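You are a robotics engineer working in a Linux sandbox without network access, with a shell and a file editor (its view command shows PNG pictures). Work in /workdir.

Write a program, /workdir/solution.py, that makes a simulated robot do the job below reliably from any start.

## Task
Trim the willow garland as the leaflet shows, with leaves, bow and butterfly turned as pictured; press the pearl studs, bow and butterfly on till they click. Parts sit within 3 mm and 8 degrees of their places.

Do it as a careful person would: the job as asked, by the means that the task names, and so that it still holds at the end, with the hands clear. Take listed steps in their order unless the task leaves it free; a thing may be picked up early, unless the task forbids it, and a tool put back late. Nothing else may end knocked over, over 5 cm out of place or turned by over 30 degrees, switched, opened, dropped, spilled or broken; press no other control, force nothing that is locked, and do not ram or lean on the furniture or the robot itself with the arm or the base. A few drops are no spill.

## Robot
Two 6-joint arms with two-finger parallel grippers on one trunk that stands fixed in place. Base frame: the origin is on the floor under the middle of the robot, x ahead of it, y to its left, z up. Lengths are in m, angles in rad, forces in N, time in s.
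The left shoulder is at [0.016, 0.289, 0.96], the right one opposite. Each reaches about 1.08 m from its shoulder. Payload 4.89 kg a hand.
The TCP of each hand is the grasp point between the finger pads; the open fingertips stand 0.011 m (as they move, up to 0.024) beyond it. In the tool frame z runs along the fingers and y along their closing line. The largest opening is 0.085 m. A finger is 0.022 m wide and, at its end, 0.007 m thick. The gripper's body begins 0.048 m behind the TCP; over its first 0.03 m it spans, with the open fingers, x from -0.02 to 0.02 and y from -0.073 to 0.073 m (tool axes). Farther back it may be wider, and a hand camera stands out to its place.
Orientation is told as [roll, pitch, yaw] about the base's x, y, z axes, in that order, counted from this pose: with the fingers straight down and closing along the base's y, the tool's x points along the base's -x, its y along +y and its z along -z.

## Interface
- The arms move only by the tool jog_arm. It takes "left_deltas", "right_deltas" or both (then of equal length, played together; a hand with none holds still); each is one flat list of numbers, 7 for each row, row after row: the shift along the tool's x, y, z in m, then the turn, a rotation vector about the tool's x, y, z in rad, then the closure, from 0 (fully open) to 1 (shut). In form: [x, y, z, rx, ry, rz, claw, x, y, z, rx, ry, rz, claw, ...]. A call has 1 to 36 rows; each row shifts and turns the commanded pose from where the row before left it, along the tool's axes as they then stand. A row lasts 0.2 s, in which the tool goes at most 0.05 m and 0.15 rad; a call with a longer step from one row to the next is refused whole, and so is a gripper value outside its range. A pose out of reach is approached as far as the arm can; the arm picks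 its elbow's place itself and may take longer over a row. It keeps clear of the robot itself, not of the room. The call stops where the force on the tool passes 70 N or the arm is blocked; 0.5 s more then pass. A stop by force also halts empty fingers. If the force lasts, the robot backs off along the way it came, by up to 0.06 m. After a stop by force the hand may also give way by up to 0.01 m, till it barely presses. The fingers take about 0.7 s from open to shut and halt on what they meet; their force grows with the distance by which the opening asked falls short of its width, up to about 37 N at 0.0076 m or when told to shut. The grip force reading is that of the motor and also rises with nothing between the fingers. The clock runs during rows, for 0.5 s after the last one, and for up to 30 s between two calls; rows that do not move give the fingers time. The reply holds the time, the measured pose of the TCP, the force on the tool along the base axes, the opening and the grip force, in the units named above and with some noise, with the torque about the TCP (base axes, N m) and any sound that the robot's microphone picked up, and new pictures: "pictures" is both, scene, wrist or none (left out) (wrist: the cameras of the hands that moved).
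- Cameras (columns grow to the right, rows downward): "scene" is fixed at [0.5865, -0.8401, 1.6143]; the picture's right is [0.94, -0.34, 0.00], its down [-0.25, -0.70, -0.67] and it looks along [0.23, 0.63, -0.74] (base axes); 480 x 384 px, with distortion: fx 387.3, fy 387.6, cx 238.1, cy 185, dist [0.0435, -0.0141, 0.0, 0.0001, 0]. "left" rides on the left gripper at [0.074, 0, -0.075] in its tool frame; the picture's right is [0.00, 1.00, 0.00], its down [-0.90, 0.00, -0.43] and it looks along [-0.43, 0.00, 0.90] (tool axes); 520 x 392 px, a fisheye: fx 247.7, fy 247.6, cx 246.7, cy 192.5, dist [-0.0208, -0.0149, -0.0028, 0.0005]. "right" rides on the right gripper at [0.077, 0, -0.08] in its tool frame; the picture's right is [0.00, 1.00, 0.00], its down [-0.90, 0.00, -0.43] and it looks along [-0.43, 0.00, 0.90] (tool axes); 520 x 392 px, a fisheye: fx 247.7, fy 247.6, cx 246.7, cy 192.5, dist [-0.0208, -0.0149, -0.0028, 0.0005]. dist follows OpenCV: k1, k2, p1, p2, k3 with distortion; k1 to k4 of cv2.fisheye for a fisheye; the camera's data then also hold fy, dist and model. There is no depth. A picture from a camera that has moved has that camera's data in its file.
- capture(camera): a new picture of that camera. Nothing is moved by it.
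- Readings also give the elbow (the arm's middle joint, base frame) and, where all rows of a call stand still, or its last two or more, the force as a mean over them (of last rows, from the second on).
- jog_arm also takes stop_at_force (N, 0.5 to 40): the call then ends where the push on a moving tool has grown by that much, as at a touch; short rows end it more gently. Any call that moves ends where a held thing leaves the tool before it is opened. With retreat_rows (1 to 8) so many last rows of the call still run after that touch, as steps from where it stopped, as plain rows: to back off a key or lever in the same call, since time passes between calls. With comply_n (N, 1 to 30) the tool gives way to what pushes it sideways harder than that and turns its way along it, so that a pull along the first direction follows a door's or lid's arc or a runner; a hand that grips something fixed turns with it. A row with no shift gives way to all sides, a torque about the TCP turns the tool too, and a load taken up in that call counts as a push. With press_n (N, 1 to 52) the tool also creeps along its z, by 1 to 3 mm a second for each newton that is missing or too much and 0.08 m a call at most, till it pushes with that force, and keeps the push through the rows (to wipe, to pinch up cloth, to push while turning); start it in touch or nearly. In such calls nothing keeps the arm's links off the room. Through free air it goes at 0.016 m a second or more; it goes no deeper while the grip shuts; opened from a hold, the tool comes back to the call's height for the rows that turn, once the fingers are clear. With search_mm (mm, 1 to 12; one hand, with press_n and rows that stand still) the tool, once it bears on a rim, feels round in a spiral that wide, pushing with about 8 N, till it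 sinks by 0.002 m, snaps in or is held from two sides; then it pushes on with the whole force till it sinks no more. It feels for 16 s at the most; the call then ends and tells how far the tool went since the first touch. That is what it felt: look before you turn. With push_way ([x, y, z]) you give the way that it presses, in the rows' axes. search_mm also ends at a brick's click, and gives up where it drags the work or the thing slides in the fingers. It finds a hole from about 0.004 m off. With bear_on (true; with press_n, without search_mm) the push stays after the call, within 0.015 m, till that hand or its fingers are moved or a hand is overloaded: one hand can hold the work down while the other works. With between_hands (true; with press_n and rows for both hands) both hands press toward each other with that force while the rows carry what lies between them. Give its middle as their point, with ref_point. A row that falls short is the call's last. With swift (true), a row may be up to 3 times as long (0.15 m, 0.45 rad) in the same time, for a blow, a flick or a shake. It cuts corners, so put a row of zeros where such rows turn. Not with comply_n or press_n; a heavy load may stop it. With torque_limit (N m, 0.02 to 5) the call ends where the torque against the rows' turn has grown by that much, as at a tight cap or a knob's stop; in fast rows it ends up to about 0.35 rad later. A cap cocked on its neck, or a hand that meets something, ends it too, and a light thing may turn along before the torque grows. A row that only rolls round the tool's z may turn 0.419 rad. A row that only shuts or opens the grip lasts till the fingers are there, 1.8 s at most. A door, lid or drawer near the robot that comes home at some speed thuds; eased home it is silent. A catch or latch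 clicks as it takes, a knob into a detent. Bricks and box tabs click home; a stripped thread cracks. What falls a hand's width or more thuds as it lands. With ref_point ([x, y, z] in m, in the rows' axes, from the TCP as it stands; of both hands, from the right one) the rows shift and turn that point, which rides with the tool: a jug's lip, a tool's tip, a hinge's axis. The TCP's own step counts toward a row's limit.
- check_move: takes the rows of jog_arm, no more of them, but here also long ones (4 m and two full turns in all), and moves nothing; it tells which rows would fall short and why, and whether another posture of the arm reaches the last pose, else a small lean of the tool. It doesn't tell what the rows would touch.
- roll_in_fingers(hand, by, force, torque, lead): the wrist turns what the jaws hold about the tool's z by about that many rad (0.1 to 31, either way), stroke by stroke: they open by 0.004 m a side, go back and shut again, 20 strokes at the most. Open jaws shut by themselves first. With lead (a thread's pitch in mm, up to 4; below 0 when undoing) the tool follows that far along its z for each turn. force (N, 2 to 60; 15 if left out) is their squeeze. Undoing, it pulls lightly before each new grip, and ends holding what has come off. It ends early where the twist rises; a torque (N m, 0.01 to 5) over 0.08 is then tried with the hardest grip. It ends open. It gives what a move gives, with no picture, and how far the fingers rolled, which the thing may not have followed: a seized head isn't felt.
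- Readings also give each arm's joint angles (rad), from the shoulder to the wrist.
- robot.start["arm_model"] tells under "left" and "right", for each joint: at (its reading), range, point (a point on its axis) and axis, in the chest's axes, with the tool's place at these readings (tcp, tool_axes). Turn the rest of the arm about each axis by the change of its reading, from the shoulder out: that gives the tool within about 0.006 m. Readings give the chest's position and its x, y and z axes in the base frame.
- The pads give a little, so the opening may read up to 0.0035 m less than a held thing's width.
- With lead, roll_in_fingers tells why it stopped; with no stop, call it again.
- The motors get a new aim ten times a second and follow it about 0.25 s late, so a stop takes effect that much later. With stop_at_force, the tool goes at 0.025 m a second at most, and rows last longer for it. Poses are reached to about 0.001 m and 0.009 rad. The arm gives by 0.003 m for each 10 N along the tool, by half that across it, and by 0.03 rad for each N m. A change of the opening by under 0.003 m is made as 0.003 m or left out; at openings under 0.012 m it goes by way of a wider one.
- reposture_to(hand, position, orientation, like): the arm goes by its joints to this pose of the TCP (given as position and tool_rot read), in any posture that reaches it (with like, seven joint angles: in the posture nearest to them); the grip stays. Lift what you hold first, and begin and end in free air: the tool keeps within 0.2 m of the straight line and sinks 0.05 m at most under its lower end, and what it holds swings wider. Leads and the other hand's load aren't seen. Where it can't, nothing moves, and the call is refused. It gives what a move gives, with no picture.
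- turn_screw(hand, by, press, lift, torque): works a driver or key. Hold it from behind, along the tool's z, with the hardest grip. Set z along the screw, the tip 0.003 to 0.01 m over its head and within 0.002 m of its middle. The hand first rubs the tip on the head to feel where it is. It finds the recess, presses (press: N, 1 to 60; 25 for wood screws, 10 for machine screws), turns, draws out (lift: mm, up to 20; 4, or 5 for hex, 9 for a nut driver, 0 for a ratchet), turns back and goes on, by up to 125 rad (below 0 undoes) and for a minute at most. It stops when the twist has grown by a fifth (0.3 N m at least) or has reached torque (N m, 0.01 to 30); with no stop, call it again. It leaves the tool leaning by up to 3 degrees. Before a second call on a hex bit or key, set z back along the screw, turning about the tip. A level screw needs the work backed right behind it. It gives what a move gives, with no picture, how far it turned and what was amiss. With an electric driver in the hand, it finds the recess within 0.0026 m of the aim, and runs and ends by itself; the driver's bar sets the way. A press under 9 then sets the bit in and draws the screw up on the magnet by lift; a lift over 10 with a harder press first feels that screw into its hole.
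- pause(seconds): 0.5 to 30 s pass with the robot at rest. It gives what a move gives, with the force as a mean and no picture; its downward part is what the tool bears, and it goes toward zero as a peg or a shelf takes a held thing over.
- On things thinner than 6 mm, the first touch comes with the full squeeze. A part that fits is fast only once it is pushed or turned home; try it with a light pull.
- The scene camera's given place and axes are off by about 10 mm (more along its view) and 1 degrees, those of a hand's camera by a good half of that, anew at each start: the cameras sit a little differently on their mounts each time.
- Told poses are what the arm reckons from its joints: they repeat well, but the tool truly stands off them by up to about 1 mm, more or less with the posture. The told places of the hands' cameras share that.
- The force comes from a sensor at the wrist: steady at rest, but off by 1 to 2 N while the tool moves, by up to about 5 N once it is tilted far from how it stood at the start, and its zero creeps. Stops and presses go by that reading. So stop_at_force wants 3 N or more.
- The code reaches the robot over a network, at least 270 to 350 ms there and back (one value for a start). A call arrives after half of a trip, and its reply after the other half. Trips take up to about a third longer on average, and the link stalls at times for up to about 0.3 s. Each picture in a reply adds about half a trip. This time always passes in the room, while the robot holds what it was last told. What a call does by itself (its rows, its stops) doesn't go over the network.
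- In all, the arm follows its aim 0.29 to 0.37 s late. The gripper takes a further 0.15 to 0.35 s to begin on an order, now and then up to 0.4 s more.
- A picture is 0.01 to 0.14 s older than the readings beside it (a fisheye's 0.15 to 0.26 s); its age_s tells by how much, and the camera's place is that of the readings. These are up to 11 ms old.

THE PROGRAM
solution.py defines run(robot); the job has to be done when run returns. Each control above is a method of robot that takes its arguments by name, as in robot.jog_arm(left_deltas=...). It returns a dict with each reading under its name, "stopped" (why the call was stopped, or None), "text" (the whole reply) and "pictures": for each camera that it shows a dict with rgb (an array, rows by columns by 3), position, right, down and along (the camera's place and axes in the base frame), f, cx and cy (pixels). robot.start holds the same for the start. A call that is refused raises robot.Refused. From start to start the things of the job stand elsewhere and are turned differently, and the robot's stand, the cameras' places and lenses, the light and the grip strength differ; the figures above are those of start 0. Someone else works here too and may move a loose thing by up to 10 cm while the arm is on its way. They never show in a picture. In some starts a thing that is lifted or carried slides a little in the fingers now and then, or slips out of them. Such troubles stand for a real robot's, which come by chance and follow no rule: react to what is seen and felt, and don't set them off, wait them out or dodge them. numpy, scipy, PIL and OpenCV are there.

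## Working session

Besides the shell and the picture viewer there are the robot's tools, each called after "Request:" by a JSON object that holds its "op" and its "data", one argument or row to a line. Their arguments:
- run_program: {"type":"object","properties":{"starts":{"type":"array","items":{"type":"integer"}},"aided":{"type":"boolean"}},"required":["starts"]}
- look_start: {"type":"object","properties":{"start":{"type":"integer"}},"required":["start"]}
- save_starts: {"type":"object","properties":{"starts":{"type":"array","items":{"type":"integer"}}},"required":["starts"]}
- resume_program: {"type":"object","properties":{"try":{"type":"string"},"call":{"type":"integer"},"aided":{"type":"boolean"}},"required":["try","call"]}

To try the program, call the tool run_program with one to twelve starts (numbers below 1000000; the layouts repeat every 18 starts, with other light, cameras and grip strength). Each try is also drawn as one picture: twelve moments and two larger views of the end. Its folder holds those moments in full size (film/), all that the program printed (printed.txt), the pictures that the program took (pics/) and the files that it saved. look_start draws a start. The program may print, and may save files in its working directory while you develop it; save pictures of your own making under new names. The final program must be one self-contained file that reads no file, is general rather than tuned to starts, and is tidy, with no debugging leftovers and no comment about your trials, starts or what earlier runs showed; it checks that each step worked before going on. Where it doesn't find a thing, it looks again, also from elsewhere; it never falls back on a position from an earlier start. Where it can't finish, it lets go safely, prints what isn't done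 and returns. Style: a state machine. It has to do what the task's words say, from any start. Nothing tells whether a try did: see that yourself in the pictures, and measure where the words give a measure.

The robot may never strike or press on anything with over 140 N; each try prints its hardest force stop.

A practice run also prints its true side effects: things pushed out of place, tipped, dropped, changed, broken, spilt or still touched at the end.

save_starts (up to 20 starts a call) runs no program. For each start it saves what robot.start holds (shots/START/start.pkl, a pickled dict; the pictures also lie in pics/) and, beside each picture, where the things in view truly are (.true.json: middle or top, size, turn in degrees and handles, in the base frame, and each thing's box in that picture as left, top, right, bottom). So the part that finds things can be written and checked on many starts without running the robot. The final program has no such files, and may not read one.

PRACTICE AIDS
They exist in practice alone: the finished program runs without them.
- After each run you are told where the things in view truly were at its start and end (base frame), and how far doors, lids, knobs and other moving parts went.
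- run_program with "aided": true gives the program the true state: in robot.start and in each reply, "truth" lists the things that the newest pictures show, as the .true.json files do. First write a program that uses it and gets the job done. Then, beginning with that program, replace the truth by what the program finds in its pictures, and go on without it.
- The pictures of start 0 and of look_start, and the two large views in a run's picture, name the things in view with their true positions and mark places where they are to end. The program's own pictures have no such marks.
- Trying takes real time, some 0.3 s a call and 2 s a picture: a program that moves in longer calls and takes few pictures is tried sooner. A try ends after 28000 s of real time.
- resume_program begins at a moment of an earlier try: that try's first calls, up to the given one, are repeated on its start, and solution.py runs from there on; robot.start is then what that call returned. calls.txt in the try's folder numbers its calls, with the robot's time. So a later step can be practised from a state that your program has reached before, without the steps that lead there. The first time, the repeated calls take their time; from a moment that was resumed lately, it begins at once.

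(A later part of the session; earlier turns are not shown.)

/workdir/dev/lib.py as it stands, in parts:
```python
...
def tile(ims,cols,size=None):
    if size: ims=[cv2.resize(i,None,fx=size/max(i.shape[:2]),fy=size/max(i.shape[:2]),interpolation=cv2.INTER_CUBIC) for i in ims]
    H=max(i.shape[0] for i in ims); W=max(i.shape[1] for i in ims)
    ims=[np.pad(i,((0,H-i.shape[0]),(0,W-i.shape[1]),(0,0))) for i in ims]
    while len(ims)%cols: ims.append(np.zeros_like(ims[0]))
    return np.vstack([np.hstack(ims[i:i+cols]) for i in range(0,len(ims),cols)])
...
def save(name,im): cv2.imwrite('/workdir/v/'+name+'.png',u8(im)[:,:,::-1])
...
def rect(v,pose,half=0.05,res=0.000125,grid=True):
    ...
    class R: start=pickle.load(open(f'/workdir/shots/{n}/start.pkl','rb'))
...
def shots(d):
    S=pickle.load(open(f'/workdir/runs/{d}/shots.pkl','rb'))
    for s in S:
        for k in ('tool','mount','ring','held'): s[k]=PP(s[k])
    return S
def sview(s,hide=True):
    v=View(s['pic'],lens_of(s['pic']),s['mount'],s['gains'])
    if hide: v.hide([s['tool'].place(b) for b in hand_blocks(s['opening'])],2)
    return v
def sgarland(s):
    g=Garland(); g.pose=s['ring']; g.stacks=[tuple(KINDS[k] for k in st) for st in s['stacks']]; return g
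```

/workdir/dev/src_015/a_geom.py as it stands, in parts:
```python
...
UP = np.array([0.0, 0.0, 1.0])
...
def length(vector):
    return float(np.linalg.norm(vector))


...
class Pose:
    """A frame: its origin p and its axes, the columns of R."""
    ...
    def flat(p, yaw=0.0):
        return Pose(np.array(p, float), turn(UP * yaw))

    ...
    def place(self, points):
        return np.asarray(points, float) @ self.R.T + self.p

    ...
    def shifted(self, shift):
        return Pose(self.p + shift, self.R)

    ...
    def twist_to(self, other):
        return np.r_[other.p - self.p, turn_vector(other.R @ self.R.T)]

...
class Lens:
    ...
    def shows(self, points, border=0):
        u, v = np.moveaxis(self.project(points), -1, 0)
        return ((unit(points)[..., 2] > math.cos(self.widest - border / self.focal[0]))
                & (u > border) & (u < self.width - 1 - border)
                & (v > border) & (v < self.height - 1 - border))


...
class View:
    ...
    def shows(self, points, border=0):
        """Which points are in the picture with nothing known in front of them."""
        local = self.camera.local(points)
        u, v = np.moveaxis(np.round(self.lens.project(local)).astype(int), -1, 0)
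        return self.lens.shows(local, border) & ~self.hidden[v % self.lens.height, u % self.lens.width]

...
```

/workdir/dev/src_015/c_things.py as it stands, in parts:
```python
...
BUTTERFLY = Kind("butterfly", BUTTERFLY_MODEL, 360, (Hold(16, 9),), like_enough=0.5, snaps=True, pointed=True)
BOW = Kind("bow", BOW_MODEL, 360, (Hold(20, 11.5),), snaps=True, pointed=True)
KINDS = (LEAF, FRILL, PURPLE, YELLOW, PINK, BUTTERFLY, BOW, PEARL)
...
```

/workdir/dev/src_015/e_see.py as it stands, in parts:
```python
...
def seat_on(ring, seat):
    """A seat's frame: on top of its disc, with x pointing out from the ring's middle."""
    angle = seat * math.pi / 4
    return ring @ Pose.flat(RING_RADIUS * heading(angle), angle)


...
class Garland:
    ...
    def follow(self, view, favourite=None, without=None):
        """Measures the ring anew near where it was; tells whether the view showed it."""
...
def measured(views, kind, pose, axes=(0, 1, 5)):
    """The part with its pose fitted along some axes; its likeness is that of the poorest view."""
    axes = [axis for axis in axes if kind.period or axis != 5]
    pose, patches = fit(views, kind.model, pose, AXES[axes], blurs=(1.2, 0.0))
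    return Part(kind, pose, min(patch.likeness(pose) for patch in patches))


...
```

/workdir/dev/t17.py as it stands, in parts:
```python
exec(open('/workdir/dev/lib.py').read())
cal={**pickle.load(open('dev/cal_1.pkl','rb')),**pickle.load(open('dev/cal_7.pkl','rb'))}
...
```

Request:
{"op": "run_program", "data": {
  "starts": [56,62,63,68,71,72,73,75,76,78,82,84]
}}

```text
start 56: the program ran to its end; ended at 850 s after 318 calls; force stops 0; side effects: none; picture: runs/015_start56/film.png
truly, at the start (base frame, m): willow ring middle [0.83, -0.059, 0.772], turned -79.0 degrees; leaf pair middle [0.654, 0.11, 0.745], turned -73.0 degrees; leaf pair middle [0.641, 0.261, 0.745], turned 109.0 degrees; leaf pair middle [0.69, -0.214, 0.745], turned 129.0 degrees; leaf pair middle [1.05, -0.465, 0.745], turned 9.0 degrees; lace frill middle [0.894, 0.241, 0.745], turned -140.0 degrees; lace frill middle [0.815, -0.505, 0.745], turned 48.0 degrees; pink wooden flower middle [0.73, 0.115, 0.745], turned -66.0 degrees; pink wooden flower middle [0.979, -0.339, 0.745], turned 10.0 degrees; yellow wooden flower middle [0.848, -0.383, 0.745], turned -4.0 degrees; yellow wooden flower middle [0.816, 0.155, 0.745], turned 13.0 degrees; purple wooden flower middle [0.825, -0.238, 0.745], turned -61.0 degrees; purple wooden flower middle [0.753, 0.369, 0.745], turned 126.0 degrees; pearl stud middle [0.827, 0.278, 0.749], turned -137.0 degrees; pearl stud middle [0.902, -0.437, 0.749], turned 18.0 degrees; pearl stud middle [1.082, -0.297, 0.749], turned 135.0 degrees
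truly, at the end (base frame, m): willow ring middle [0.829, -0.058, 0.772], turned -79.0 degrees; leaf pair middle [0.742, 0.001, 0.779], turned -34.0 degrees; leaf pair middle [0.888, 0.029, 0.779], turned -124.0 degrees; leaf pair middle [0.77, -0.145, 0.779], turned -124.0 degrees; leaf pair middle [0.916, -0.116, 0.779], turned -35.0 degrees; lace frill middle [0.809, 0.045, 0.779], turned -160.0 degrees; lace frill middle [0.849, -0.161, 0.779], turned 81.0 degrees; pink wooden flower middle [0.742, 0.001, 0.79], turned -94.0 degrees; pink wooden flower middle [0.77, -0.145, 0.79], turned -4.0 degrees; yellow wooden flower middle [0.849, -0.161, 0.79], turned -19.0 degrees; yellow wooden flower middle [0.809, 0.046, 0.79], turned 41.0 degrees; purple wooden flower middle [0.916, -0.117, 0.79], turned -94.0 degrees; purple wooden flower middle [0.887, 0.029, 0.79], turned 116.0 degrees; pearl stud middle [0.888, 0.029, 0.804], turned -151.0 degrees; pearl stud middle [0.849, -0.161, 0.804], turned 39.0 degrees; pearl stud middle [0.916, -0.117, 0.804], turned -139.0 degrees
The garland is trimmed.

start 62: the program ran to its end; ended at 821 s after 307 calls; force stops 0; side effects: none; picture: runs/015_start62/film.png
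truly, at the start (base frame, m): willow ring middle [0.801, -0.024, 0.772], turned -81.0 degrees; leaf pair middle [0.63, 0.373, 0.745], turned 48.0 degrees; leaf pair middle [0.59, 0.274, 0.745], turned -80.0 degrees; leaf pair middle [0.695, -0.247, 0.745], turned -84.0 degrees; leaf pair middle [0.736, -0.379, 0.745], turned -85.0 degrees; lace frill middle [0.703, 0.321, 0.745], turned -68.0 degrees; lace frill middle [0.785, -0.497, 0.745], turned 50.0 degrees; pink wooden flower middle [0.667, 0.131, 0.745], turned -80.0 degrees; pink wooden flower middle [0.809, -0.338, 0.745], turned 46.0 degrees; yellow wooden flower middle [1.065, -0.369, 0.745], turned 122.0 degrees; yellow wooden flower middle [0.932, 0.306, 0.745], turned 88.0 degrees; purple wooden flower middle [0.921, -0.228, 0.745], turned 155.0 degrees; purple wooden flower middle [0.683, 0.234, 0.745], turned -32.0 degrees; pearl stud middle [0.898, 0.246, 0.749], turned -76.0 degrees; pearl stud middle [0.722, -0.456, 0.749], turned -10.0 degrees; pearl stud middle [0.88, -0.444, 0.749], turned -43.0 degrees
truly, at the end (base frame, m): willow ring middle [0.8, -0.023, 0.772], turned -82.0 degrees; leaf pair middle [0.862, 0.061, 0.779], turned 53.0 degrees; leaf pair middle [0.716, 0.04, 0.779], turned -36.0 degrees; leaf pair middle [0.737, -0.107, 0.779], turned 53.0 degrees; leaf pair middle [0.884, -0.085, 0.779], turned -37.0 degrees; lace frill middle [0.785, 0.081, 0.779], turned -82.0 degrees; lace frill middle [0.815, -0.127, 0.779], turned 78.0 degrees; pink wooden flower middle [0.716, 0.04, 0.79], turned -97.0 degrees; pink wooden flower middle [0.737, -0.107, 0.79], turned 54.0 degrees; yellow wooden flower middle [0.815, -0.127, 0.79], turned 99.0 degrees; yellow wooden flower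 middle [0.785, 0.081, 0.79], turned 38.0 degrees; purple wooden flower middle [0.884, -0.085, 0.79], turned -159.0 degrees; purple wooden flower middle [0.862, 0.061, 0.79], turned -6.0 degrees; pearl stud middle [0.863, 0.061, 0.804], turned -92.0 degrees; pearl stud middle [0.737, -0.107, 0.804], turned 14.0 degrees; pearl stud middle [0.815, -0.127, 0.804], turned -25.0 degrees
Setback: the fingers did not come down round the leaf pair
The garland is trimmed.

start 63: the program ran to its end; ended at 962 s after 340 calls; force stops 0; side effects: none; picture: runs/015_start63/film.png
truly, at the start (base frame, m): willow ring middle [0.794, -0.026, 0.772], turned -80.0 degrees; leaf pair middle [0.624, 0.136, 0.745], turned -72.0 degrees; leaf pair middle [0.619, 0.263, 0.745], turned -83.0 degrees; leaf pair middle [0.695, -0.247, 0.745], turned -84.0 degrees; leaf pair middle [0.728, -0.395, 0.745], turned -100.0 degrees; lace frill middle [0.654, 0.365, 0.745], turned 46.0 degrees; lace frill middle [0.824, -0.483, 0.745], turned 125.0 degrees; pink wooden flower middle [0.69, 0.194, 0.745], turned -136.0 degrees; pink wooden flower middle [1.02, -0.335, 0.745], turned 102.0 degrees; yellow wooden flower middle [0.851, -0.296, 0.745], turned -177.0 degrees; yellow wooden flower middle [0.9, 0.264, 0.745], turned -54.0 degrees; purple wooden flower middle [0.997, -0.223, 0.745], turned 63.0 degrees; purple wooden flower middle [0.927, 0.361, 0.745], turned -52.0 degrees; pearl stud middle [0.86, 0.301, 0.749], turned 30.0 degrees; pearl stud middle [0.906, -0.266, 0.749], turned 68.0 degrees; pearl stud middle [0.861, -0.416, 0.749], turned 157.0 degrees
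truly, at the end (base frame, m): willow ring middle [0.796, -0.027, 0.772], turned -83.0 degrees; leaf pair middle [0.713, 0.037, 0.779], turned -39.0 degrees; leaf pair middle [0.861, 0.056, 0.779], turned 49.0 degrees; leaf pair middle [0.732, -0.11, 0.779], turned 53.0 degrees; leaf pair middle [0.878, -0.092, 0.779], turned 143.0 degrees; lace frill middle [0.783, 0.077, 0.779], turned 15.0 degrees; lace frill middle [0.809, -0.132, 0.779], turned 159.0 degrees; pink wooden flower middle [0.713, 0.038, 0.79], turned -161.0 degrees; pink wooden flower middle [0.732, -0.11, 0.79], turned 116.0 degrees; yellow wooden flower middle [0.809, -0.132, 0.79], turned -141.0 degrees; yellow wooden flower middle [0.783, 0.078, 0.79], turned -86.0 degrees; purple wooden flower middle [0.878, -0.092, 0.79], turned 24.0 degrees; purple wooden flower middle [0.861, 0.055, 0.79], turned -71.0 degrees; pearl stud middle [0.861, 0.056, 0.804], turned 11.0 degrees; pearl stud middle [0.809, -0.131, 0.804], turned 76.0 degrees; pearl stud middle [0.731, -0.11, 0.804], turned -179.0 degrees
Setback: the fingers did not come down round the lace frill
The garland is trimmed.

start 68: the program ran to its end; ended at 817 s after 308 calls; force stops 0; side effects: none; picture: runs/015_start68/film.png
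truly, at the start (base frame, m): willow ring middle [0.799, -0.017, 0.772], turned -83.0 degrees; leaf pair middle [0.619, 0.146, 0.745], turned -73.0 degrees; leaf pair middle [0.603, 0.326, 0.745], turned 111.0 degrees; leaf pair middle [0.703, -0.253, 0.745], turned -79.0 degrees; leaf pair middle [0.684, -0.357, 0.745], turned 110.0 degrees; lace frill middle [0.95, 0.448, 0.745], turned -70.0 degrees; lace frill middle [0.771, -0.461, 0.745], turned 151.0 degrees; pink wooden flower middle [0.927, 0.252, 0.745], turned -156.0 degrees; pink wooden flower middle [0.794, -0.331, 0.745], turned 22.0 degrees; yellow wooden flower middle [0.967, -0.321, 0.745], turned -97.0 degrees; yellow wooden flower middle [0.718, 0.321, 0.745], turned 124.0 degrees; purple wooden flower middle [0.873, -0.283, 0.745], turned 128.0 degrees; purple wooden flower middle [0.687, 0.245, 0.745], turned -128.0 degrees; pearl stud middle [0.569, 0.207, 0.749], turned -137.0 degrees; pearl stud middle [0.961, -0.405, 0.749], turned -82.0 degrees; pearl stud middle [0.856, -0.385, 0.749], turned -74.0 degrees
truly, at the end (base frame, m): willow ring middle [0.8, -0.015, 0.772], turned -83.0 degrees; leaf pair middle [0.717, 0.049, 0.779], turned -38.0 degrees; leaf pair middle [0.864, 0.067, 0.779], turned -128.0 degrees; leaf pair middle [0.883, -0.08, 0.779], turned -38.0 degrees; leaf pair middle [0.736, -0.099, 0.779], turned -128.0 degrees; lace frill middle [0.786, 0.089, 0.779], turned -102.0 degrees; lace frill middle [0.813, -0.12, 0.779], turned 177.0 degrees; pink wooden flower middle [0.717, 0.049, 0.79], turned 142.0 degrees; pink wooden flower middle [0.736, -0.098, 0.79], turned -7.0 degrees; yellow wooden flower middle [0.813, -0.12, 0.79], turned -83.0 degrees; yellow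 wooden flower middle [0.787, 0.089, 0.79], turned 97.0 degrees; purple wooden flower middle [0.882, -0.08, 0.79], turned 143.0 degrees; purple wooden flower middle [0.864, 0.068, 0.79], turned -128.0 degrees; pearl stud middle [0.786, 0.089, 0.804], turned -140.0 degrees; pearl stud middle [0.883, -0.08, 0.804], turned -59.0 degrees; pearl stud middle [0.735, -0.098, 0.804], turned -54.0 degrees
The garland is trimmed.

start 71: the program ran to its end; ended at 847 s after 310 calls; force stops 0; side effects: none; picture: runs/015_start71/film.png
truly, at the start (base frame, m): willow ring middle [0.816, -0.035, 0.772], turned -81.0 degrees; leaf pair middle [0.908, 0.207, 0.745], turned -13.0 degrees; leaf pair middle [0.55, 0.303, 0.745], turned 105.0 degrees; leaf pair middle [0.693, -0.267, 0.745], turned -110.0 degrees; leaf pair middle [0.995, -0.262, 0.745], turned 33.0 degrees; lace frill middle [0.671, 0.331, 0.745], turned -79.0 degrees; lace frill middle [1.052, -0.414, 0.745], turned -170.0 degrees; pink wooden flower middle [0.68, 0.161, 0.745], turned -60.0 degrees; pink wooden flower middle [0.786, -0.321, 0.745], turned -25.0 degrees; yellow wooden flower middle [0.822, -0.223, 0.745], turned -37.0 degrees; yellow wooden flower middle [0.59, 0.149, 0.745], turned -135.0 degrees; purple wooden flower middle [0.943, -0.394, 0.745], turned -135.0 degrees; purple wooden flower middle [0.823, 0.352, 0.745], turned 63.0 degrees; pearl stud middle [0.594, 0.074, 0.749], turned -82.0 degrees; pearl stud middle [0.743, -0.384, 0.749], turned 32.0 degrees; pearl stud middle [0.98, -0.197, 0.749], turned 159.0 degrees
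truly, at the end (base frame, m): willow ring middle [0.813, -0.033, 0.772], turned -80.0 degrees; leaf pair middle [0.874, 0.052, 0.779], turned 55.0 degrees; leaf pair middle [0.728, 0.027, 0.779], turned 145.0 degrees; leaf pair middle [0.753, -0.119, 0.779], turned -126.0 degrees; leaf pair middle [0.899, -0.094, 0.779], turned -35.0 degrees; lace frill middle [0.796, 0.07, 0.779], turned -100.0 degrees; lace frill middle [0.831, -0.137, 0.779], turned -140.0 degrees; pink wooden flower middle [0.728, 0.027, 0.79], turned -95.0 degrees; pink wooden flower middle [0.753, -0.119, 0.79], turned -5.0 degrees; yellow wooden flower middle [0.831, -0.137, 0.79], turned -80.0 degrees; yellow wooden flower middle [0.796, 0.07, 0.79], turned -140.0 degrees; purple wooden flower middle [0.899, -0.094, 0.79], turned -95.0 degrees; purple wooden flower middle [0.874, 0.052, 0.79], turned 55.0 degrees; pearl stud middle [0.728, 0.027, 0.804], turned -87.0 degrees; pearl stud middle [0.753, -0.119, 0.804], turned 57.0 degrees; pearl stud middle [0.899, -0.094, 0.804], turned 165.0 degrees
The garland is trimmed.

start 72: the program ran to its end; ended at 840 s after 312 calls; force stops 0; side effects: none; picture: runs/015_start72/film.png
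truly, at the start (base frame, m): willow ring middle [0.794, -0.095, 0.772], turned -77.0 degrees; leaf pair middle [0.618, 0.02, 0.745], turned 44.0 degrees; leaf pair middle [0.585, 0.12, 0.745], turned 104.0 degrees; leaf pair middle [0.712, -0.31, 0.745], turned -56.0 degrees; leaf pair middle [0.738, -0.478, 0.745], turned -58.0 degrees; lace frill middle [0.666, 0.257, 0.745], turned -70.0 degrees; lace frill middle [0.955, -0.534, 0.745], turned 158.0 degrees; pink wooden flower middle [0.694, 0.079, 0.745], turned -66.0 degrees; pink wooden flower middle [0.957, -0.293, 0.745], turned 172.0 degrees; yellow wooden flower middle [0.772, -0.139, 0.745], turned -70.0 degrees; yellow wooden flower middle [0.817, 0.12, 0.745], turned 4.0 degrees; purple wooden flower middle [0.847, -0.43, 0.745], turned -43.0 degrees; purple wooden flower middle [0.829, 0.296, 0.745], turned -104.0 degrees; pearl stud middle [0.858, 0.164, 0.749], turned 45.0 degrees; pearl stud middle [1.008, -0.257, 0.749], turned 34.0 degrees; pearl stud middle [0.785, -0.564, 0.749], turned -147.0 degrees
truly, at the end (base frame, m): willow ring middle [0.792, -0.093, 0.772], turned -77.0 degrees; leaf pair middle [0.847, -0.004, 0.779], turned 59.0 degrees; leaf pair middle [0.703, -0.038, 0.779], turned 149.0 degrees; leaf pair middle [0.882, -0.148, 0.779], turned -32.0 degrees; leaf pair middle [0.738, -0.183, 0.779], turned 58.0 degrees; lace frill middle [0.768, 0.009, 0.779], turned -96.0 degrees; lace frill middle [0.817, -0.195, 0.779], turned -177.0 degrees; pink wooden flower middle [0.702, -0.038, 0.79], turned -92.0 degrees; pink wooden flower middle [0.738, -0.182, 0.79], turned 178.0 degrees; yellow wooden flower middle [0.816, -0.196, 0.79], turned 164.0 degrees; yellow wooden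 flower middle [0.767, 0.009, 0.79], turned -17.0 degrees; purple wooden flower middle [0.881, -0.148, 0.79], turned -30.0 degrees; purple wooden flower middle [0.847, -0.004, 0.79], turned -122.0 degrees; pearl stud middle [0.768, 0.009, 0.804], turned 39.0 degrees; pearl stud middle [0.882, -0.148, 0.804], turned 32.0 degrees; pearl stud middle [0.817, -0.195, 0.804], turned -123.0 degrees
The garland is trimmed.

start 73: the program ran to its end; ended at 835 s after 308 calls; force stops 0; side effects: none; picture: runs/015_start73/film.png
truly, at the start (base frame, m): willow ring middle [0.808, -0.019, 0.772], turned -84.0 degrees; leaf pair middle [0.626, 0.134, 0.745], turned -72.0 degrees; leaf pair middle [0.603, 0.279, 0.745], turned -83.0 degrees; leaf pair middle [0.691, -0.24, 0.745], turned -66.0 degrees; leaf pair middle [0.718, -0.365, 0.745], turned -73.0 degrees; lace frill middle [0.685, 0.368, 0.745], turned 32.0 degrees; lace frill middle [0.764, -0.491, 0.745], turned -82.0 degrees; pink wooden flower middle [0.702, 0.158, 0.745], turned -62.0 degrees; pink wooden flower middle [0.79, -0.318, 0.745], turned 11.0 degrees; yellow wooden flower middle [0.779, -0.179, 0.745], turned -48.0 degrees; yellow wooden flower middle [0.759, 0.286, 0.745], turned -175.0 degrees; purple wooden flower middle [0.938, -0.231, 0.745], turned -25.0 degrees; purple wooden flower middle [0.665, 0.221, 0.745], turned -17.0 degrees; pearl stud middle [0.812, 0.357, 0.749], turned 13.0 degrees; pearl stud middle [0.919, -0.338, 0.749], turned 164.0 degrees; pearl stud middle [0.846, -0.28, 0.749], turned 140.0 degrees
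truly, at the end (base frame, m): willow ring middle [0.806, -0.018, 0.772], turned -84.0 degrees; leaf pair middle [0.871, 0.064, 0.779], turned 52.0 degrees; leaf pair middle [0.724, 0.048, 0.779], turned -38.0 degrees; leaf pair middle [0.741, -0.1, 0.779], turned 52.0 degrees; leaf pair middle [0.888, -0.083, 0.779], turned -39.0 degrees; lace frill middle [0.794, 0.086, 0.779], turned 16.0 degrees; lace frill middle [0.818, -0.122, 0.779], turned -44.0 degrees; pink wooden flower middle [0.724, 0.048, 0.79], turned -99.0 degrees; pink wooden flower middle [0.741, -0.1, 0.79], turned -8.0 degrees; yellow wooden flower middle [0.817, -0.122, 0.79], turned -83.0 degrees; yellow wooden flower middle [0.794, 0.086, 0.79], turned 156.0 degrees; purple wooden flower middle [0.888, -0.083, 0.79], turned 22.0 degrees; purple wooden flower middle [0.872, 0.064, 0.79], turned -9.0 degrees; pearl stud middle [0.724, 0.048, 0.804], turned -16.0 degrees; pearl stud middle [0.818, -0.122, 0.804], turned -180.0 degrees; pearl stud middle [0.74, -0.1, 0.804], turned 152.0 degrees
The garland is trimmed.

start 75: the program ran to its end; ended at 886 s after 317 calls; force stops 0; side effects: none; picture: runs/015_start75/film.png
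truly, at the start (base frame, m): willow ring middle [0.805, -0.037, 0.772], turned -76.0 degrees; leaf pair middle [0.716, 0.201, 0.745], turned -63.0 degrees; leaf pair middle [0.561, 0.232, 0.745], turned 100.0 degrees; leaf pair middle [0.695, -0.247, 0.745], turned -84.0 degrees; leaf pair middle [0.718, -0.365, 0.745], turned -73.0 degrees; lace frill middle [0.672, 0.337, 0.745], turned 146.0 degrees; lace frill middle [0.827, -0.41, 0.745], turned 132.0 degrees; pink wooden flower middle [0.694, 0.15, 0.745], turned -66.0 degrees; pink wooden flower middle [0.783, -0.306, 0.745], turned 12.0 degrees; yellow wooden flower middle [1.023, -0.3, 0.745], turned -46.0 degrees; yellow wooden flower middle [0.887, 0.313, 0.745], turned -67.0 degrees; purple wooden flower middle [0.954, -0.23, 0.745], turned -5.0 degrees; purple wooden flower middle [0.777, 0.272, 0.745], turned 37.0 degrees; pearl stud middle [0.926, 0.402, 0.749], turned -146.0 degrees; pearl stud middle [0.984, -0.447, 0.749], turned 40.0 degrees; pearl stud middle [0.878, -0.48, 0.749], turned -127.0 degrees
truly, at the end (base frame, m): willow ring middle [0.804, -0.037, 0.772], turned -77.0 degrees; leaf pair middle [0.86, 0.052, 0.779], turned 60.0 degrees; leaf pair middle [0.715, 0.018, 0.779], turned 149.0 degrees; leaf pair middle [0.894, -0.092, 0.779], turned -33.0 degrees; leaf pair middle [0.749, -0.126, 0.779], turned 57.0 degrees; lace frill middle [0.78, 0.065, 0.779], turned 125.0 degrees; lace frill middle [0.828, -0.139, 0.779], turned 141.0 degrees; pink wooden flower middle [0.715, 0.018, 0.79], turned -93.0 degrees; pink wooden flower middle [0.749, -0.126, 0.79], turned -3.0 degrees; yellow wooden flower middle [0.828, -0.139, 0.79], turned -19.0 degrees; yellow wooden flower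 middle [0.78, 0.065, 0.79], turned -75.0 degrees; purple wooden flower middle [0.894, -0.092, 0.79], turned 25.0 degrees; purple wooden flower middle [0.86, 0.052, 0.79], turned 57.0 degrees; pearl stud middle [0.78, 0.065, 0.804], turned -174.0 degrees; pearl stud middle [0.894, -0.092, 0.804], turned 58.0 degrees; pearl stud middle [0.828, -0.139, 0.804], turned -100.0 degrees
The garland is trimmed.

start 76: the program ran to its end; ended at 851 s after 310 calls; force stops 0; side effects: none; picture: runs/015_start76/film.png
truly, at the start (base frame, m): willow ring middle [0.794, -0.095, 0.772], turned -79.0 degrees; leaf pair middle [0.614, 0.071, 0.745], turned -81.0 degrees; leaf pair middle [0.583, 0.181, 0.745], turned -156.0 degrees; leaf pair middle [0.728, -0.339, 0.745], turned -66.0 degrees; leaf pair middle [0.737, -0.563, 0.745], turned 136.0 degrees; lace frill middle [0.701, 0.258, 0.745], turned -64.0 degrees; lace frill middle [0.79, -0.452, 0.745], turned -82.0 degrees; pink wooden flower middle [0.694, 0.079, 0.745], turned -66.0 degrees; pink wooden flower middle [0.931, -0.301, 0.745], turned 118.0 degrees; yellow wooden flower middle [0.792, -0.278, 0.745], turned -64.0 degrees; yellow wooden flower middle [0.905, 0.335, 0.745], turned -117.0 degrees; purple wooden flower middle [1.045, -0.405, 0.745], turned -63.0 degrees; purple wooden flower middle [0.726, 0.14, 0.745], turned -51.0 degrees; pearl stud middle [0.824, 0.263, 0.749], turned 120.0 degrees; pearl stud middle [0.955, -0.437, 0.749], turned 100.0 degrees; pearl stud middle [1.014, -0.309, 0.749], turned -161.0 degrees
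truly, at the end (base frame, m): willow ring middle [0.797, -0.095, 0.772], turned -79.0 degrees; leaf pair middle [0.855, -0.008, 0.779], turned -123.0 degrees; leaf pair middle [0.71, -0.037, 0.779], turned 147.0 degrees; leaf pair middle [0.884, -0.153, 0.779], turned -33.0 degrees; leaf pair middle [0.739, -0.182, 0.779], turned -124.0 degrees; lace frill middle [0.776, 0.008, 0.779], turned -98.0 degrees; lace frill middle [0.818, -0.197, 0.779], turned -56.0 degrees; pink wooden flower middle [0.709, -0.037, 0.79], turned -94.0 degrees; pink wooden flower middle [0.739, -0.182, 0.79], turned 116.0 degrees; yellow wooden flower middle [0.818, -0.198, 0.79], turned -138.0 degrees; yellow wooden flower middle [0.776, 0.008, 0.79], turned -138.0 degrees; purple wooden flower middle [0.884, -0.153, 0.79], turned -33.0 degrees; purple wooden flower middle [0.855, -0.008, 0.79], turned -64.0 degrees; pearl stud middle [0.855, -0.007, 0.804], turned 91.0 degrees; pearl stud middle [0.817, -0.198, 0.804], turned 121.0 degrees; pearl stud middle [0.884, -0.153, 0.804], turned -163.0 degrees
The garland is trimmed.

start 78: the program ran to its end; ended at 927 s after 326 calls; force stops 0; side effects: none; picture: runs/015_start78/film.png
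truly, at the start (base frame, m): willow ring middle [0.804, -0.02, 0.772], turned -90.0 degrees; leaf pair middle [0.868, 0.247, 0.745], turned 47.0 degrees; leaf pair middle [0.598, 0.226, 0.745], turned -84.0 degrees; leaf pair middle [0.689, -0.294, 0.745], turned 108.0 degrees; leaf pair middle [0.741, -0.368, 0.745], turned 54.0 degrees; lace frill middle [0.671, 0.331, 0.745], turned -79.0 degrees; lace frill middle [1.028, -0.393, 0.745], turned -137.0 degrees; pink wooden flower middle [0.816, 0.373, 0.745], turned 92.0 degrees; pink wooden flower middle [0.859, -0.309, 0.745], turned -36.0 degrees; yellow wooden flower middle [0.76, -0.217, 0.745], turned -55.0 degrees; yellow wooden flower middle [0.796, 0.146, 0.745], turned -17.0 degrees; purple wooden flower middle [0.96, -0.282, 0.745], turned -20.0 degrees; purple wooden flower middle [0.673, 0.171, 0.745], turned 167.0 degrees; pearl stud middle [0.594, 0.379, 0.749], turned -151.0 degrees; pearl stud middle [0.761, -0.475, 0.749], turned 69.0 degrees; pearl stud middle [0.956, -0.151, 0.749], turned -112.0 degrees
truly, at the end (base frame, m): willow ring middle [0.805, -0.019, 0.772], turned -90.0 degrees; leaf pair middle [0.88, 0.054, 0.779], turned 44.0 degrees; leaf pair middle [0.732, 0.056, 0.779], turned -48.0 degrees; leaf pair middle [0.731, -0.092, 0.779], turned -135.0 degrees; leaf pair middle [0.879, -0.094, 0.779], turned -42.0 degrees; lace frill middle [0.806, 0.086, 0.779], turned -92.0 degrees; lace frill middle [0.805, -0.124, 0.779], turned -128.0 degrees; pink wooden flower middle [0.732, 0.056, 0.79], turned 10.0 degrees; pink wooden flower middle [0.731, -0.092, 0.79], turned -18.0 degrees; yellow wooden flower middle [0.804, -0.123, 0.79], turned -88.0 degrees; yellow wooden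 flower middle [0.806, 0.086, 0.79], turned 27.0 degrees; purple wooden flower middle [0.878, -0.093, 0.79], turned -42.0 degrees; purple wooden flower middle [0.88, 0.054, 0.79], turned 164.0 degrees; pearl stud middle [0.806, 0.086, 0.804], turned -172.0 degrees; pearl stud middle [0.73, -0.092, 0.804], turned 105.0 degrees; pearl stud middle [0.879, -0.094, 0.804], turned -107.0 degrees
Setback: the purple flower slipped out
The garland is trimmed.

start 82: the program ran to its end; ended at 895 s after 316 calls; force stops 0; side effects: none; picture: runs/015_start82/film.png
truly, at the start (base frame, m): willow ring middle [0.794, -0.024, 0.772], turned -79.0 degrees; leaf pair middle [0.746, 0.248, 0.745], turned -1.0 degrees; leaf pair middle [0.596, 0.263, 0.745], turned -84.0 degrees; leaf pair middle [0.67, -0.225, 0.745], turned -142.0 degrees; leaf pair middle [0.715, -0.411, 0.745], turned -124.0 degrees; lace frill middle [0.678, 0.329, 0.745], turned -115.0 degrees; lace frill middle [0.824, -0.477, 0.745], turned -180.0 degrees; pink wooden flower middle [0.698, 0.161, 0.745], turned -77.0 degrees; pink wooden flower middle [0.736, -0.29, 0.745], turned 122.0 degrees; yellow wooden flower middle [1.043, -0.321, 0.745], turned 154.0 degrees; yellow wooden flower middle [0.805, 0.31, 0.745], turned -44.0 degrees; purple wooden flower middle [0.865, -0.304, 0.745], turned -13.0 degrees; purple wooden flower middle [0.603, 0.382, 0.745], turned -131.0 degrees; pearl stud middle [0.904, 0.25, 0.749], turned -52.0 degrees; pearl stud middle [1.017, -0.392, 0.749], turned 89.0 degrees; pearl stud middle [0.919, -0.196, 0.749], turned -179.0 degrees
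truly, at the end (base frame, m): willow ring middle [0.792, -0.025, 0.772], turned -80.0 degrees; leaf pair middle [0.852, 0.061, 0.779], turned 52.0 degrees; leaf pair middle [0.706, 0.035, 0.779], turned -35.0 degrees; leaf pair middle [0.733, -0.111, 0.779], turned -122.0 degrees; leaf pair middle [0.879, -0.084, 0.779], turned 145.0 degrees; lace frill middle [0.774, 0.078, 0.779], turned -136.0 degrees; lace frill middle [0.812, -0.128, 0.779], turned -158.0 degrees; pink wooden flower middle [0.706, 0.035, 0.79], turned -95.0 degrees; pink wooden flower middle [0.733, -0.112, 0.79], turned 118.0 degrees; yellow wooden flower middle [0.812, -0.128, 0.79], turned -136.0 degrees; yellow wooden flower middle [0.774, 0.078, 0.79], turned -82.0 degrees; purple wooden flower middle [0.879, -0.084, 0.79], turned 24.0 degrees; purple wooden flower middle [0.852, 0.061, 0.79], turned -126.0 degrees; pearl stud middle [0.852, 0.061, 0.804], turned -66.0 degrees; pearl stud middle [0.811, -0.128, 0.804], turned 100.0 degrees; pearl stud middle [0.879, -0.085, 0.804], turned -174.0 degrees
The garland is trimmed.

start 84: the program ran to its end; ended at 836 s after 326 calls; force stops 0; side effects: none; picture: runs/015_start84/film.png
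truly, at the start (base frame, m): willow ring middle [0.801, -0.093, 0.772], turned -77.0 degrees; leaf pair middle [0.631, 0.063, 0.745], turned -78.0 degrees; leaf pair middle [0.59, 0.188, 0.745], turned -88.0 degrees; leaf pair middle [1.079, -0.477, 0.745], turned -74.0 degrees; leaf pair middle [0.729, -0.435, 0.745], turned -59.0 degrees; lace frill middle [0.704, 0.29, 0.745], turned -102.0 degrees; lace frill middle [0.771, -0.563, 0.745], turned 25.0 degrees; pink wooden flower middle [0.568, 0.303, 0.745], turned -57.0 degrees; pink wooden flower middle [0.689, -0.319, 0.745], turned 62.0 degrees; yellow wooden flower middle [0.909, -0.338, 0.745], turned -56.0 degrees; yellow wooden flower middle [0.959, 0.249, 0.745], turned -46.0 degrees; purple wooden flower middle [1.019, -0.385, 0.745], turned 144.0 degrees; purple wooden flower middle [0.667, 0.145, 0.745], turned -29.0 degrees; pearl stud middle [0.872, 0.255, 0.749], turned 179.0 degrees; pearl stud middle [0.929, -0.484, 0.749], turned -92.0 degrees; pearl stud middle [0.738, -0.37, 0.749], turned 154.0 degrees
truly, at the end (base frame, m): willow ring middle [0.8, -0.094, 0.772], turned -77.0 degrees; leaf pair middle [0.856, -0.006, 0.779], turned -122.0 degrees; leaf pair middle [0.711, -0.039, 0.779], turned 148.0 degrees; leaf pair middle [0.889, -0.15, 0.779], turned -32.0 degrees; leaf pair middle [0.744, -0.183, 0.779], turned 58.0 degrees; lace frill middle [0.776, 0.008, 0.779], turned -117.0 degrees; lace frill middle [0.824, -0.196, 0.779], turned 42.0 degrees; pink wooden flower middle [0.711, -0.039, 0.79], turned -91.0 degrees; pink wooden flower middle [0.744, -0.184, 0.79], turned 58.0 degrees; yellow wooden flower middle [0.824, -0.197, 0.79], turned -77.0 degrees; yellow wooden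 flower middle [0.777, 0.008, 0.79], turned -77.0 degrees; purple wooden flower middle [0.889, -0.15, 0.79], turned -152.0 degrees; purple wooden flower middle [0.856, -0.005, 0.79], turned -62.0 degrees; pearl stud middle [0.856, -0.005, 0.804], turned 157.0 degrees; pearl stud middle [0.824, -0.197, 0.804], turned -76.0 degrees; pearl stud middle [0.744, -0.183, 0.804], turned 173.0 degrees
Setback: the fingers did not come down round the lace frill
The garland is trimmed.
```

```bash
cd /workdir; python dev/st.py runs/015_start*; for d in runs/015_start*; do echo -n "$(grep -c 'heard: snap' $d/trace.txt) "; done; echo; ls runs/015_start72/film; python -c "
import cv2; print(cv2.imread('/workdir/runs/015_start72/film.png').shape)"
```

```text
015_start56 ['850s'] The garland is trimmed. | leaf[s29:0.91 x0.2 z-0.9 p4.7 y0.3] leaf[s43:0.93 x-0.4 z-1.9 p4.7 y0.5]
015_start62 ['821s'] The garland is trimmed. | leaf[!fingers did not come down ro] pear[S1] pear[S1] pear[S1] butt[s111:0.96 x1.2 z-0.1 p-3.6 y0.0]
015_start63 ['961s'] The garland is trimmed. | lace[!fingers did not come down ro] pear[S1] pear[S1] pear[S1] pear[S1] butt[s128:0.64 x-0.1 z0.0 p0.6 y2.6 S1 STR]
015_start68 ['816s'] The garland is trimmed. | purp[S1] pear[S1] pear[S1] butt[s105:0.97 x1.3 z0.2 p-4.5 y0.0]
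015_start71 ['847s'] The garland is trimmed. | leaf[s35:0.98 x-2.2 z0.0 p0.4 y0.1] lace[s45:0.85 x0.4 z0.0 p-0.1 y-9.0] pear[S1] pear[S1] pear[S1] pear[S1] bow[s105:0.96 x-0.7 z2.4 p-0.4 y5.3]
015_start72 ['840s'] The garland is trimmed. | leaf[S1 STR] leaf[s42:0.91 x0.4 z0.9 p-3.0 y0.5] yell[S1] pear[S1] pear[S1] pear[S1] butt[s102:0.95 x0.5 z-0.1 p-2.3 y-0.4]
015_start73 ['835s'] The garland is trimmed. | lace[s43:0.86 x0.1 z0.0 p0.2 y-7.9] lace[s47:0.86 x0.4 z0.0 p0.1 y-9.5] pear[S1]
015_start75 ['886s'] The garland is trimmed. | pear[S1] pear[S1] pear[S1] pear[S1] butt[s107:0.81 x-0.3 z1.5 p-2.7 y0.6 S1 STR]
015_start76 ['851s'] The garland is trimmed. | lace[s47:0.88 x0.6 z0.0 p0.1 y11.2] pear[S1] pear[S1] pear[S1]
015_start78 ['927s'] The garland is trimmed. | leaf[S1 STR] purp[! slipped out] pear[S1] pear[S1] pear[S1] pear[S1] pear[S1]
015_start82 ['895s'] The garland is trimmed. | yell[s55:0.93 x-4.4 z-0.7 p-2.3 y1.5] pear[S1] pear[S1] pear[S1] pear[S1] pear[S1] pear[S1] bow[S1 STR] butt[S1 STR]
015_start84 ['836s'] The garland is trimmed. | lace[!fingers did not come down ro] pear[S1] pear[S1] pear[S1] pear[S1]
8 8 8 8 8 8 8 8 8 8 8 8 
00_0s.png
01_28s.png
02_82s.png
03_117s.png
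04_175s.png
05_224s.png
06_297s.png
07_371s.png
08_463s.png
09_574s.png
10_710s.png
11_840s.png
(1000, 1280, 3)
```

View /workdir/runs/015_start78/film.png

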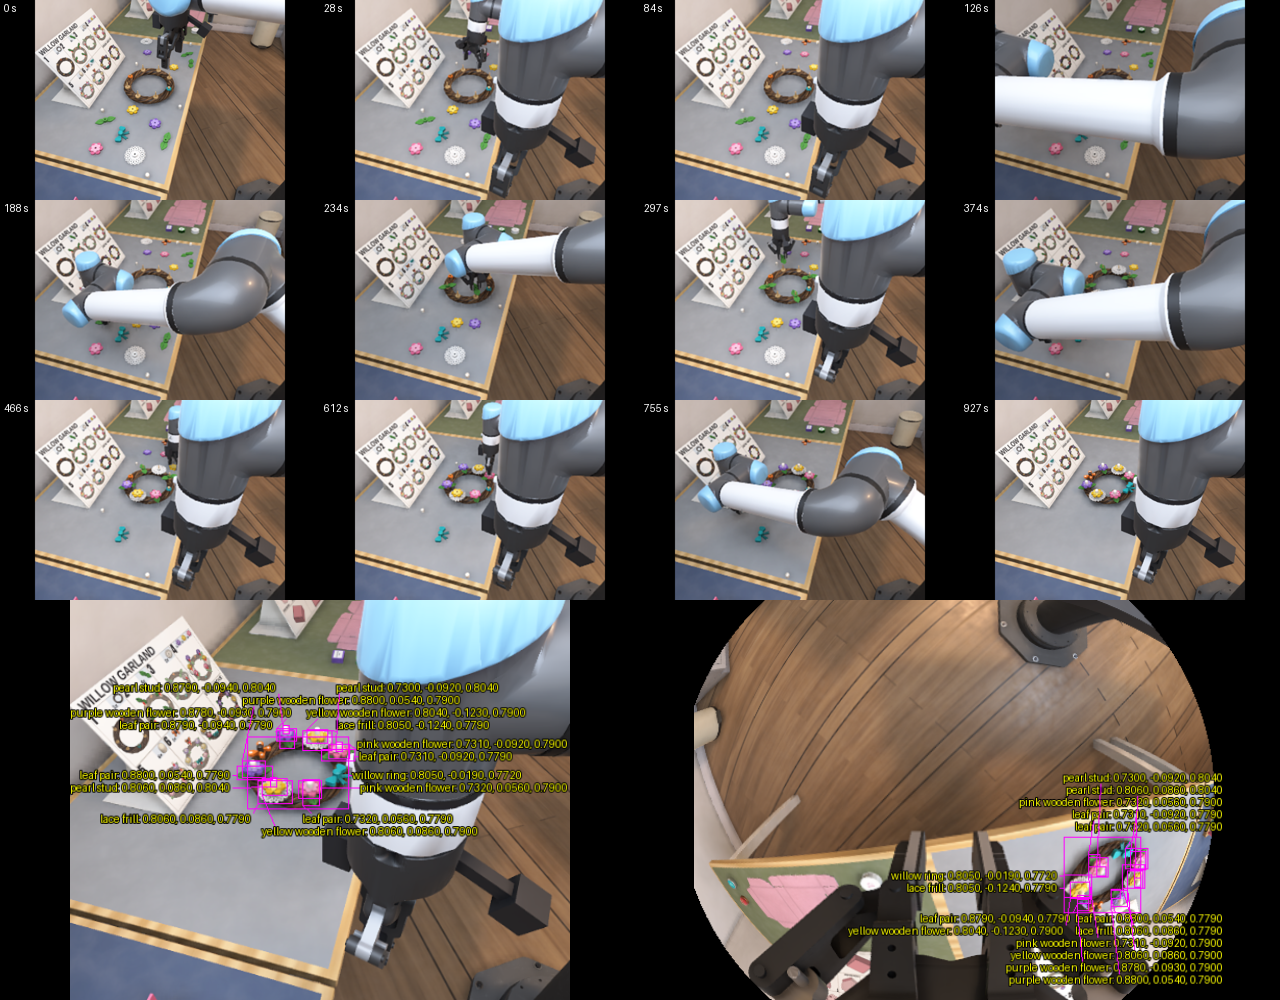

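```bash
cd /workdir; for s in 62 63 84 78; do grep -B9 -A12 '!!' runs/015_start$s/trace.txt | python -c "
import sys,re
s=sys.stdin.read(); print(re.sub(r'\n +',' ',s)[:900])"; done; cat > dev/fin.py <<'EOF'
exec(open('/workdir/dev/lib.py').read())
ims=[]
for d in sys.argv[1:]:
    S=shots(d); o=[]
    for kind,seat in ((BUTTERFLY,0),(BOW,4)):
        i=[i for i,s in enumerate(S) if s['state']=='verify' and s['task']['kind']==KINDS.index(kind)][-1]
        v=sview(S[i]); g=sgarland(S[i]); g.follow(v,without=seat); P=seat_on(g.pose,seat)
        f=measured([v],kind,P); t=P.twist_to(f.pose); o.append('%s %.1fmm %.1fdeg'%(kind.name,length(t[:2])*1e3,math.degrees(t[5])))
    s=[s for s in S if s['state']=='verify'][-1]; v=sview(s); P=sgarland(s).pose
    ims.append(rect(v,P.shifted(UP*0.015)@Pose.flat([0,0,0],-math.pi/2),0.16,0.001,False)); print(d,*o)
save('a',tile(ims,4))
EOF
python dev/fin.py $(ls runs | grep ^015)
```

```text
     s36 ring True 3 (-0.4,-0.3) -0.2deg s36 fit 0.92 (0.0,0.1) 0.2deg judge choose
== 230s right leaf pair (736.1,-378.1) seat 7 yaw 0 tilt 0 spin 0  cost 0.3 s37 fit 0.98 (-0.3,-0.0) -0.2deg descend #64 {'stop_at_force': 5.0} z25.4 w32.8 F [-1.0, -0.0, -0.0]  s38 fit -0.03 (-0.0,-0.1) 0.3deg !! the fingers did not come down round the leaf pair search_near s42 ring True 5 (-0.5,0.3) 0.0deg s39-42 sought [leaf pair 0.97 (720.7,-324.9) z0 lean0 yaw90] 14s choose
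== 253s right leaf pair (720.7,-324.9) seat 7 yaw 180 tilt 0 spin -180  cost 0.4 s43 fit 0.98 (0.3,0.1) 0.1deg descend #73 {'stop_at_force': 5.0} z25.8 w33.5 F [-0.0, -0.0, 0.0]  s44 fit 0.98 (-0.1,-0.3) 0.0deg close carry s45 hand 0.98 x0.7 z0.0 p0.2 y-0.3

     s40 ring True 5 (-0.3,0.0) -0.1deg s40 fit 0.93 (0.2,0.3) -0.2deg judge choose
== 274s right lace frill (826.2,-483.5) seat 6 yaw 340 tilt 0 spin -240  cost 0.0 s41 fit 0.84 (0.1,-0.2) 0.0deg descend #77 {'stop_at_force': 5.0} z29.0 w29.5 F [0.0, -0.0, 1.0]  s42 fit -0.01 (0.1,0.1) -0.1deg !! the fingers did not come down round the lace frill search_near s46 ring False 0 (0.0,0.0) 0.0deg s43-46 sought 1s survey s47-60 sought [lace frill 0.75 (782.8,-454.3) z0 lean0 yaw8] 18s choose
== 332s right lace frill (782.8,-454.3) seat 6 yaw 340 tilt 0 spin -240  cost 0.0 s61 fit 0.87 (-0.2,0.2) 0.1deg descend #100 {'stop_at_force': 5.0} z28.5 w31.2 F [-0.0, 0.0, 0.0]  s62 fit 0.86 (0.2,0.1) -0.0deg close

     s42 ring True 5 (-0.3,-0.8) 0.2deg s42 fit 0.92 (-0.3,0.3) -0.4deg judge choose
== 281s right lace frill (771.8,-561.3) seat 6 yaw 330 tilt 0 spin -240  cost 0.0 s43 fit 0.88 (-0.1,0.5) -0.0deg descend #86 {'stop_at_force': 5.0} z28.7 w29.6 F [0.0, -0.0, 1.0]  s44 fit 0.04 (0.0,0.0) 0.0deg !! the fingers did not come down round the lace frill search_near s48 ring False 0 (0.0,0.0) 0.0deg s45-48 sought [lace frill 0.81 (849.3,-606.5) z0 lean0 yaw-1] 7s choose
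== 301s right lace frill (849.3,-606.5) seat 6 yaw 340 tilt 0 spin -260  cost 0.0 s49 fit 0.86 (0.0,-0.4) -0.0deg descend #95 {'stop_at_force': 5.0} z29.2 w30.8 F [0.0, 1.0, 1.0]  s50 fit 0.82 (0.4,0.0) -0.1deg close carry s51 hand 0.88 x0.2 z0.0 p-0.3 y-0.1

== 514s right purple flower (960.2,-281.1) seat 7 yaw 0 tilt 8 spin 60  cost 0.7 s72 fit 0.95 (-0.4,0.1) -0.7deg descend #167 {'stop_at_force': 5.0} z23.0 w59.2 F [-0.0, -1.0, -0.0]  s73 fit 0.95 (-0.0,-0.1) -0.0deg close carry #170 HALT stopped in row 8 (right hand): the held thing left the tool; the commanded pose is now the measured one z117.8 w0.0 (913.5,-123.6) heard: thud lost !! the purple flower slipped out search_near s77 ring True 7 (0.2,0.6) -0.1deg s74-77 sought [purple flower 0.95 (936.5,-203.6) z0 lean0 yaw48] 2s choose
== 539s right purple flower (936.5,-203.6) seat 7 yaw 0 tilt 0 spin 60  cost 0.4 s78 fit 0.95 (-0.2,0.1) -0.1deg descend #178 {'stop_at_force': 5.0} z22.5 w59.2 F [-0.0, -0.0, -0.0]  s79 fit 0.93 (-0.0,-0.6) 0.2deg close carry s80 hand 0.97 x-0.7 z0.0 p-0.3 y0.5

015_start56 butterfly 0.2mm -0.3deg bow 1.0mm 0.4deg
015_start62 butterfly 0.4mm -0.4deg bow 0.7mm -0.8deg
015_start63 butterfly 0.1mm 0.9deg bow 0.2mm -0.5deg
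015_start68 butterfly 0.1mm -0.3deg bow 0.8mm -0.7deg
015_start71 butterfly 0.4mm 1.3deg bow 0.4mm 0.0deg
015_start72 butterfly 0.4mm -0.1deg bow 0.8mm 0.1deg
015_start73 butterfly 0.7mm 1.9deg bow 0.7mm 0.2deg
015_start75 butterfly 0.2mm 2.2deg bow 0.5mm -1.1deg
015_start76 butterfly 0.4mm -0.7deg bow 0.3mm -1.2deg
015_start78 butterfly 0.4mm 1.2deg bow 0.9mm -0.6deg
015_start82 butterfly 0.3mm 1.6deg bow 0.4mm -0.8deg
015_start84 butterfly 0.1mm -0.3deg bow 1.1mm -0.3deg
```

View /workdir/v/a.png

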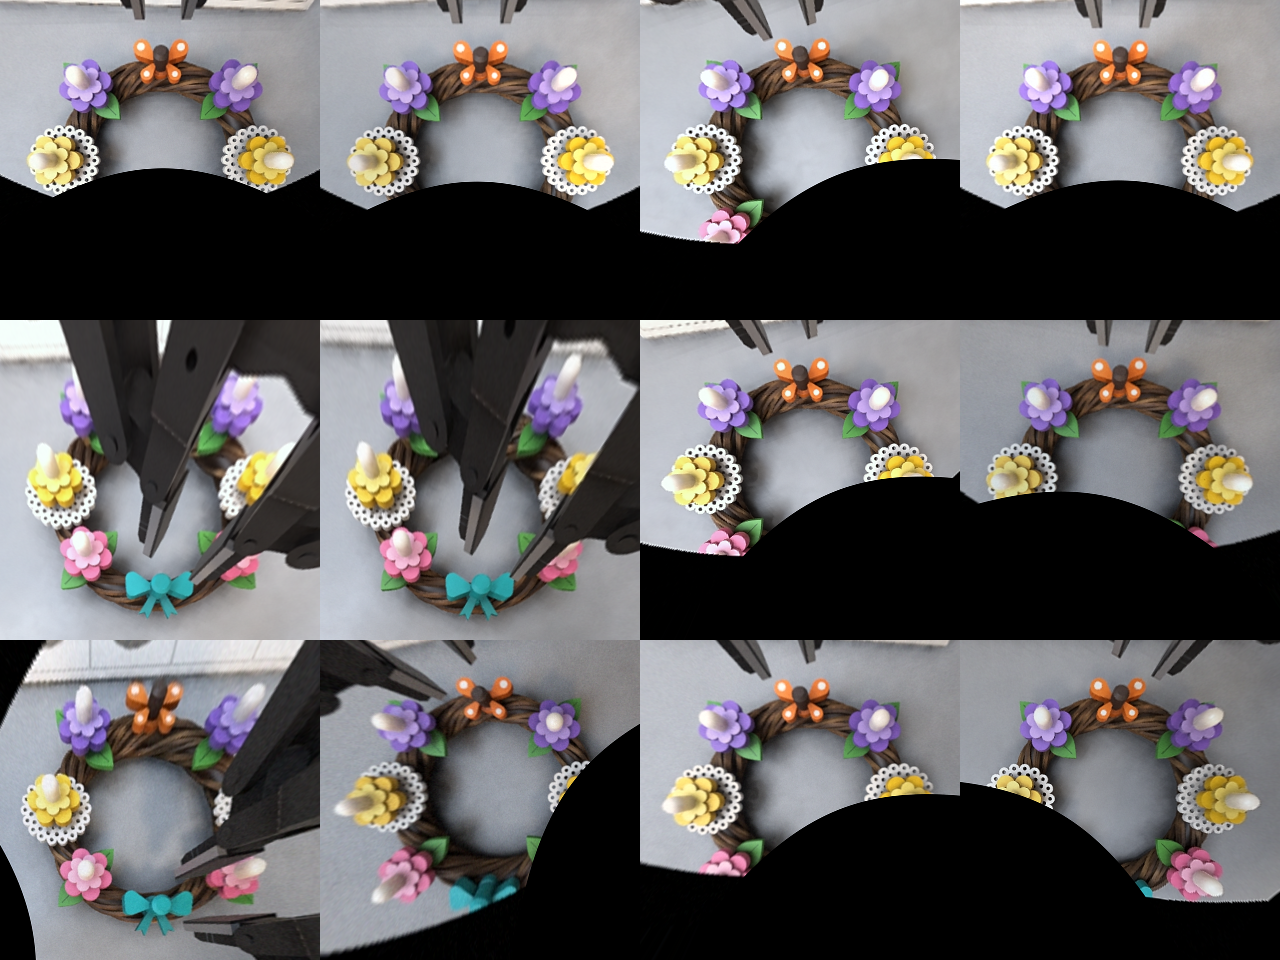

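```bash
cd /workdir; cat > /tmp/e2.py <<'EOF'
exec(open('/workdir/dev/lib.py').read())
runs={}
for d in sorted(os.listdir('runs')):
    if d[:3] in('010','014','015'): runs[int(d.split('start')[1])%18]=d
print(sorted(runs)); ims=[]
for k in sorted(runs):
    S=shots(runs[k]); g=sgarland(S[30])
    # leaflet plane: leaning back from the foot line ahead of the ring
    foot=g.pose.place([0.215,0,-0.034]); R=g.pose.R@np.array([[0,-1,0],[math.cos(0.95),0,math.sin(0.95)],[-math.sin(0.95),0,math.cos(0.95)]]).T
    P=Pose(foot+R[:,1]*0.15,R); C=P.place([[x,y,0] for x in(-0.2,0,0.2) for y in(-0.13,0,0.13)])
    best=max((s for s in S if s['gains'] is not None),key=lambda s:(lambda v:v.shows(C).sum()-3*length(v.camera.p-P.p))(sview(s)))
    v=sview(best); im=rect(v,P,0.27,0.0012,False)[60:390]; im=im.copy(); cv2.putText(im,str(k),(5,25),0,0.8,(255,0,0),2); ims.append(im)
save('a',tile(ims[:9],3)); save('b',tile(ims[9:],3))
EOF
python /tmp/e2.py
```

```text
[0, 1, 2, 3, 4, 5, 6, 7, 8, 9, 10, 11, 12, 13, 14, 15, 16, 17]
```

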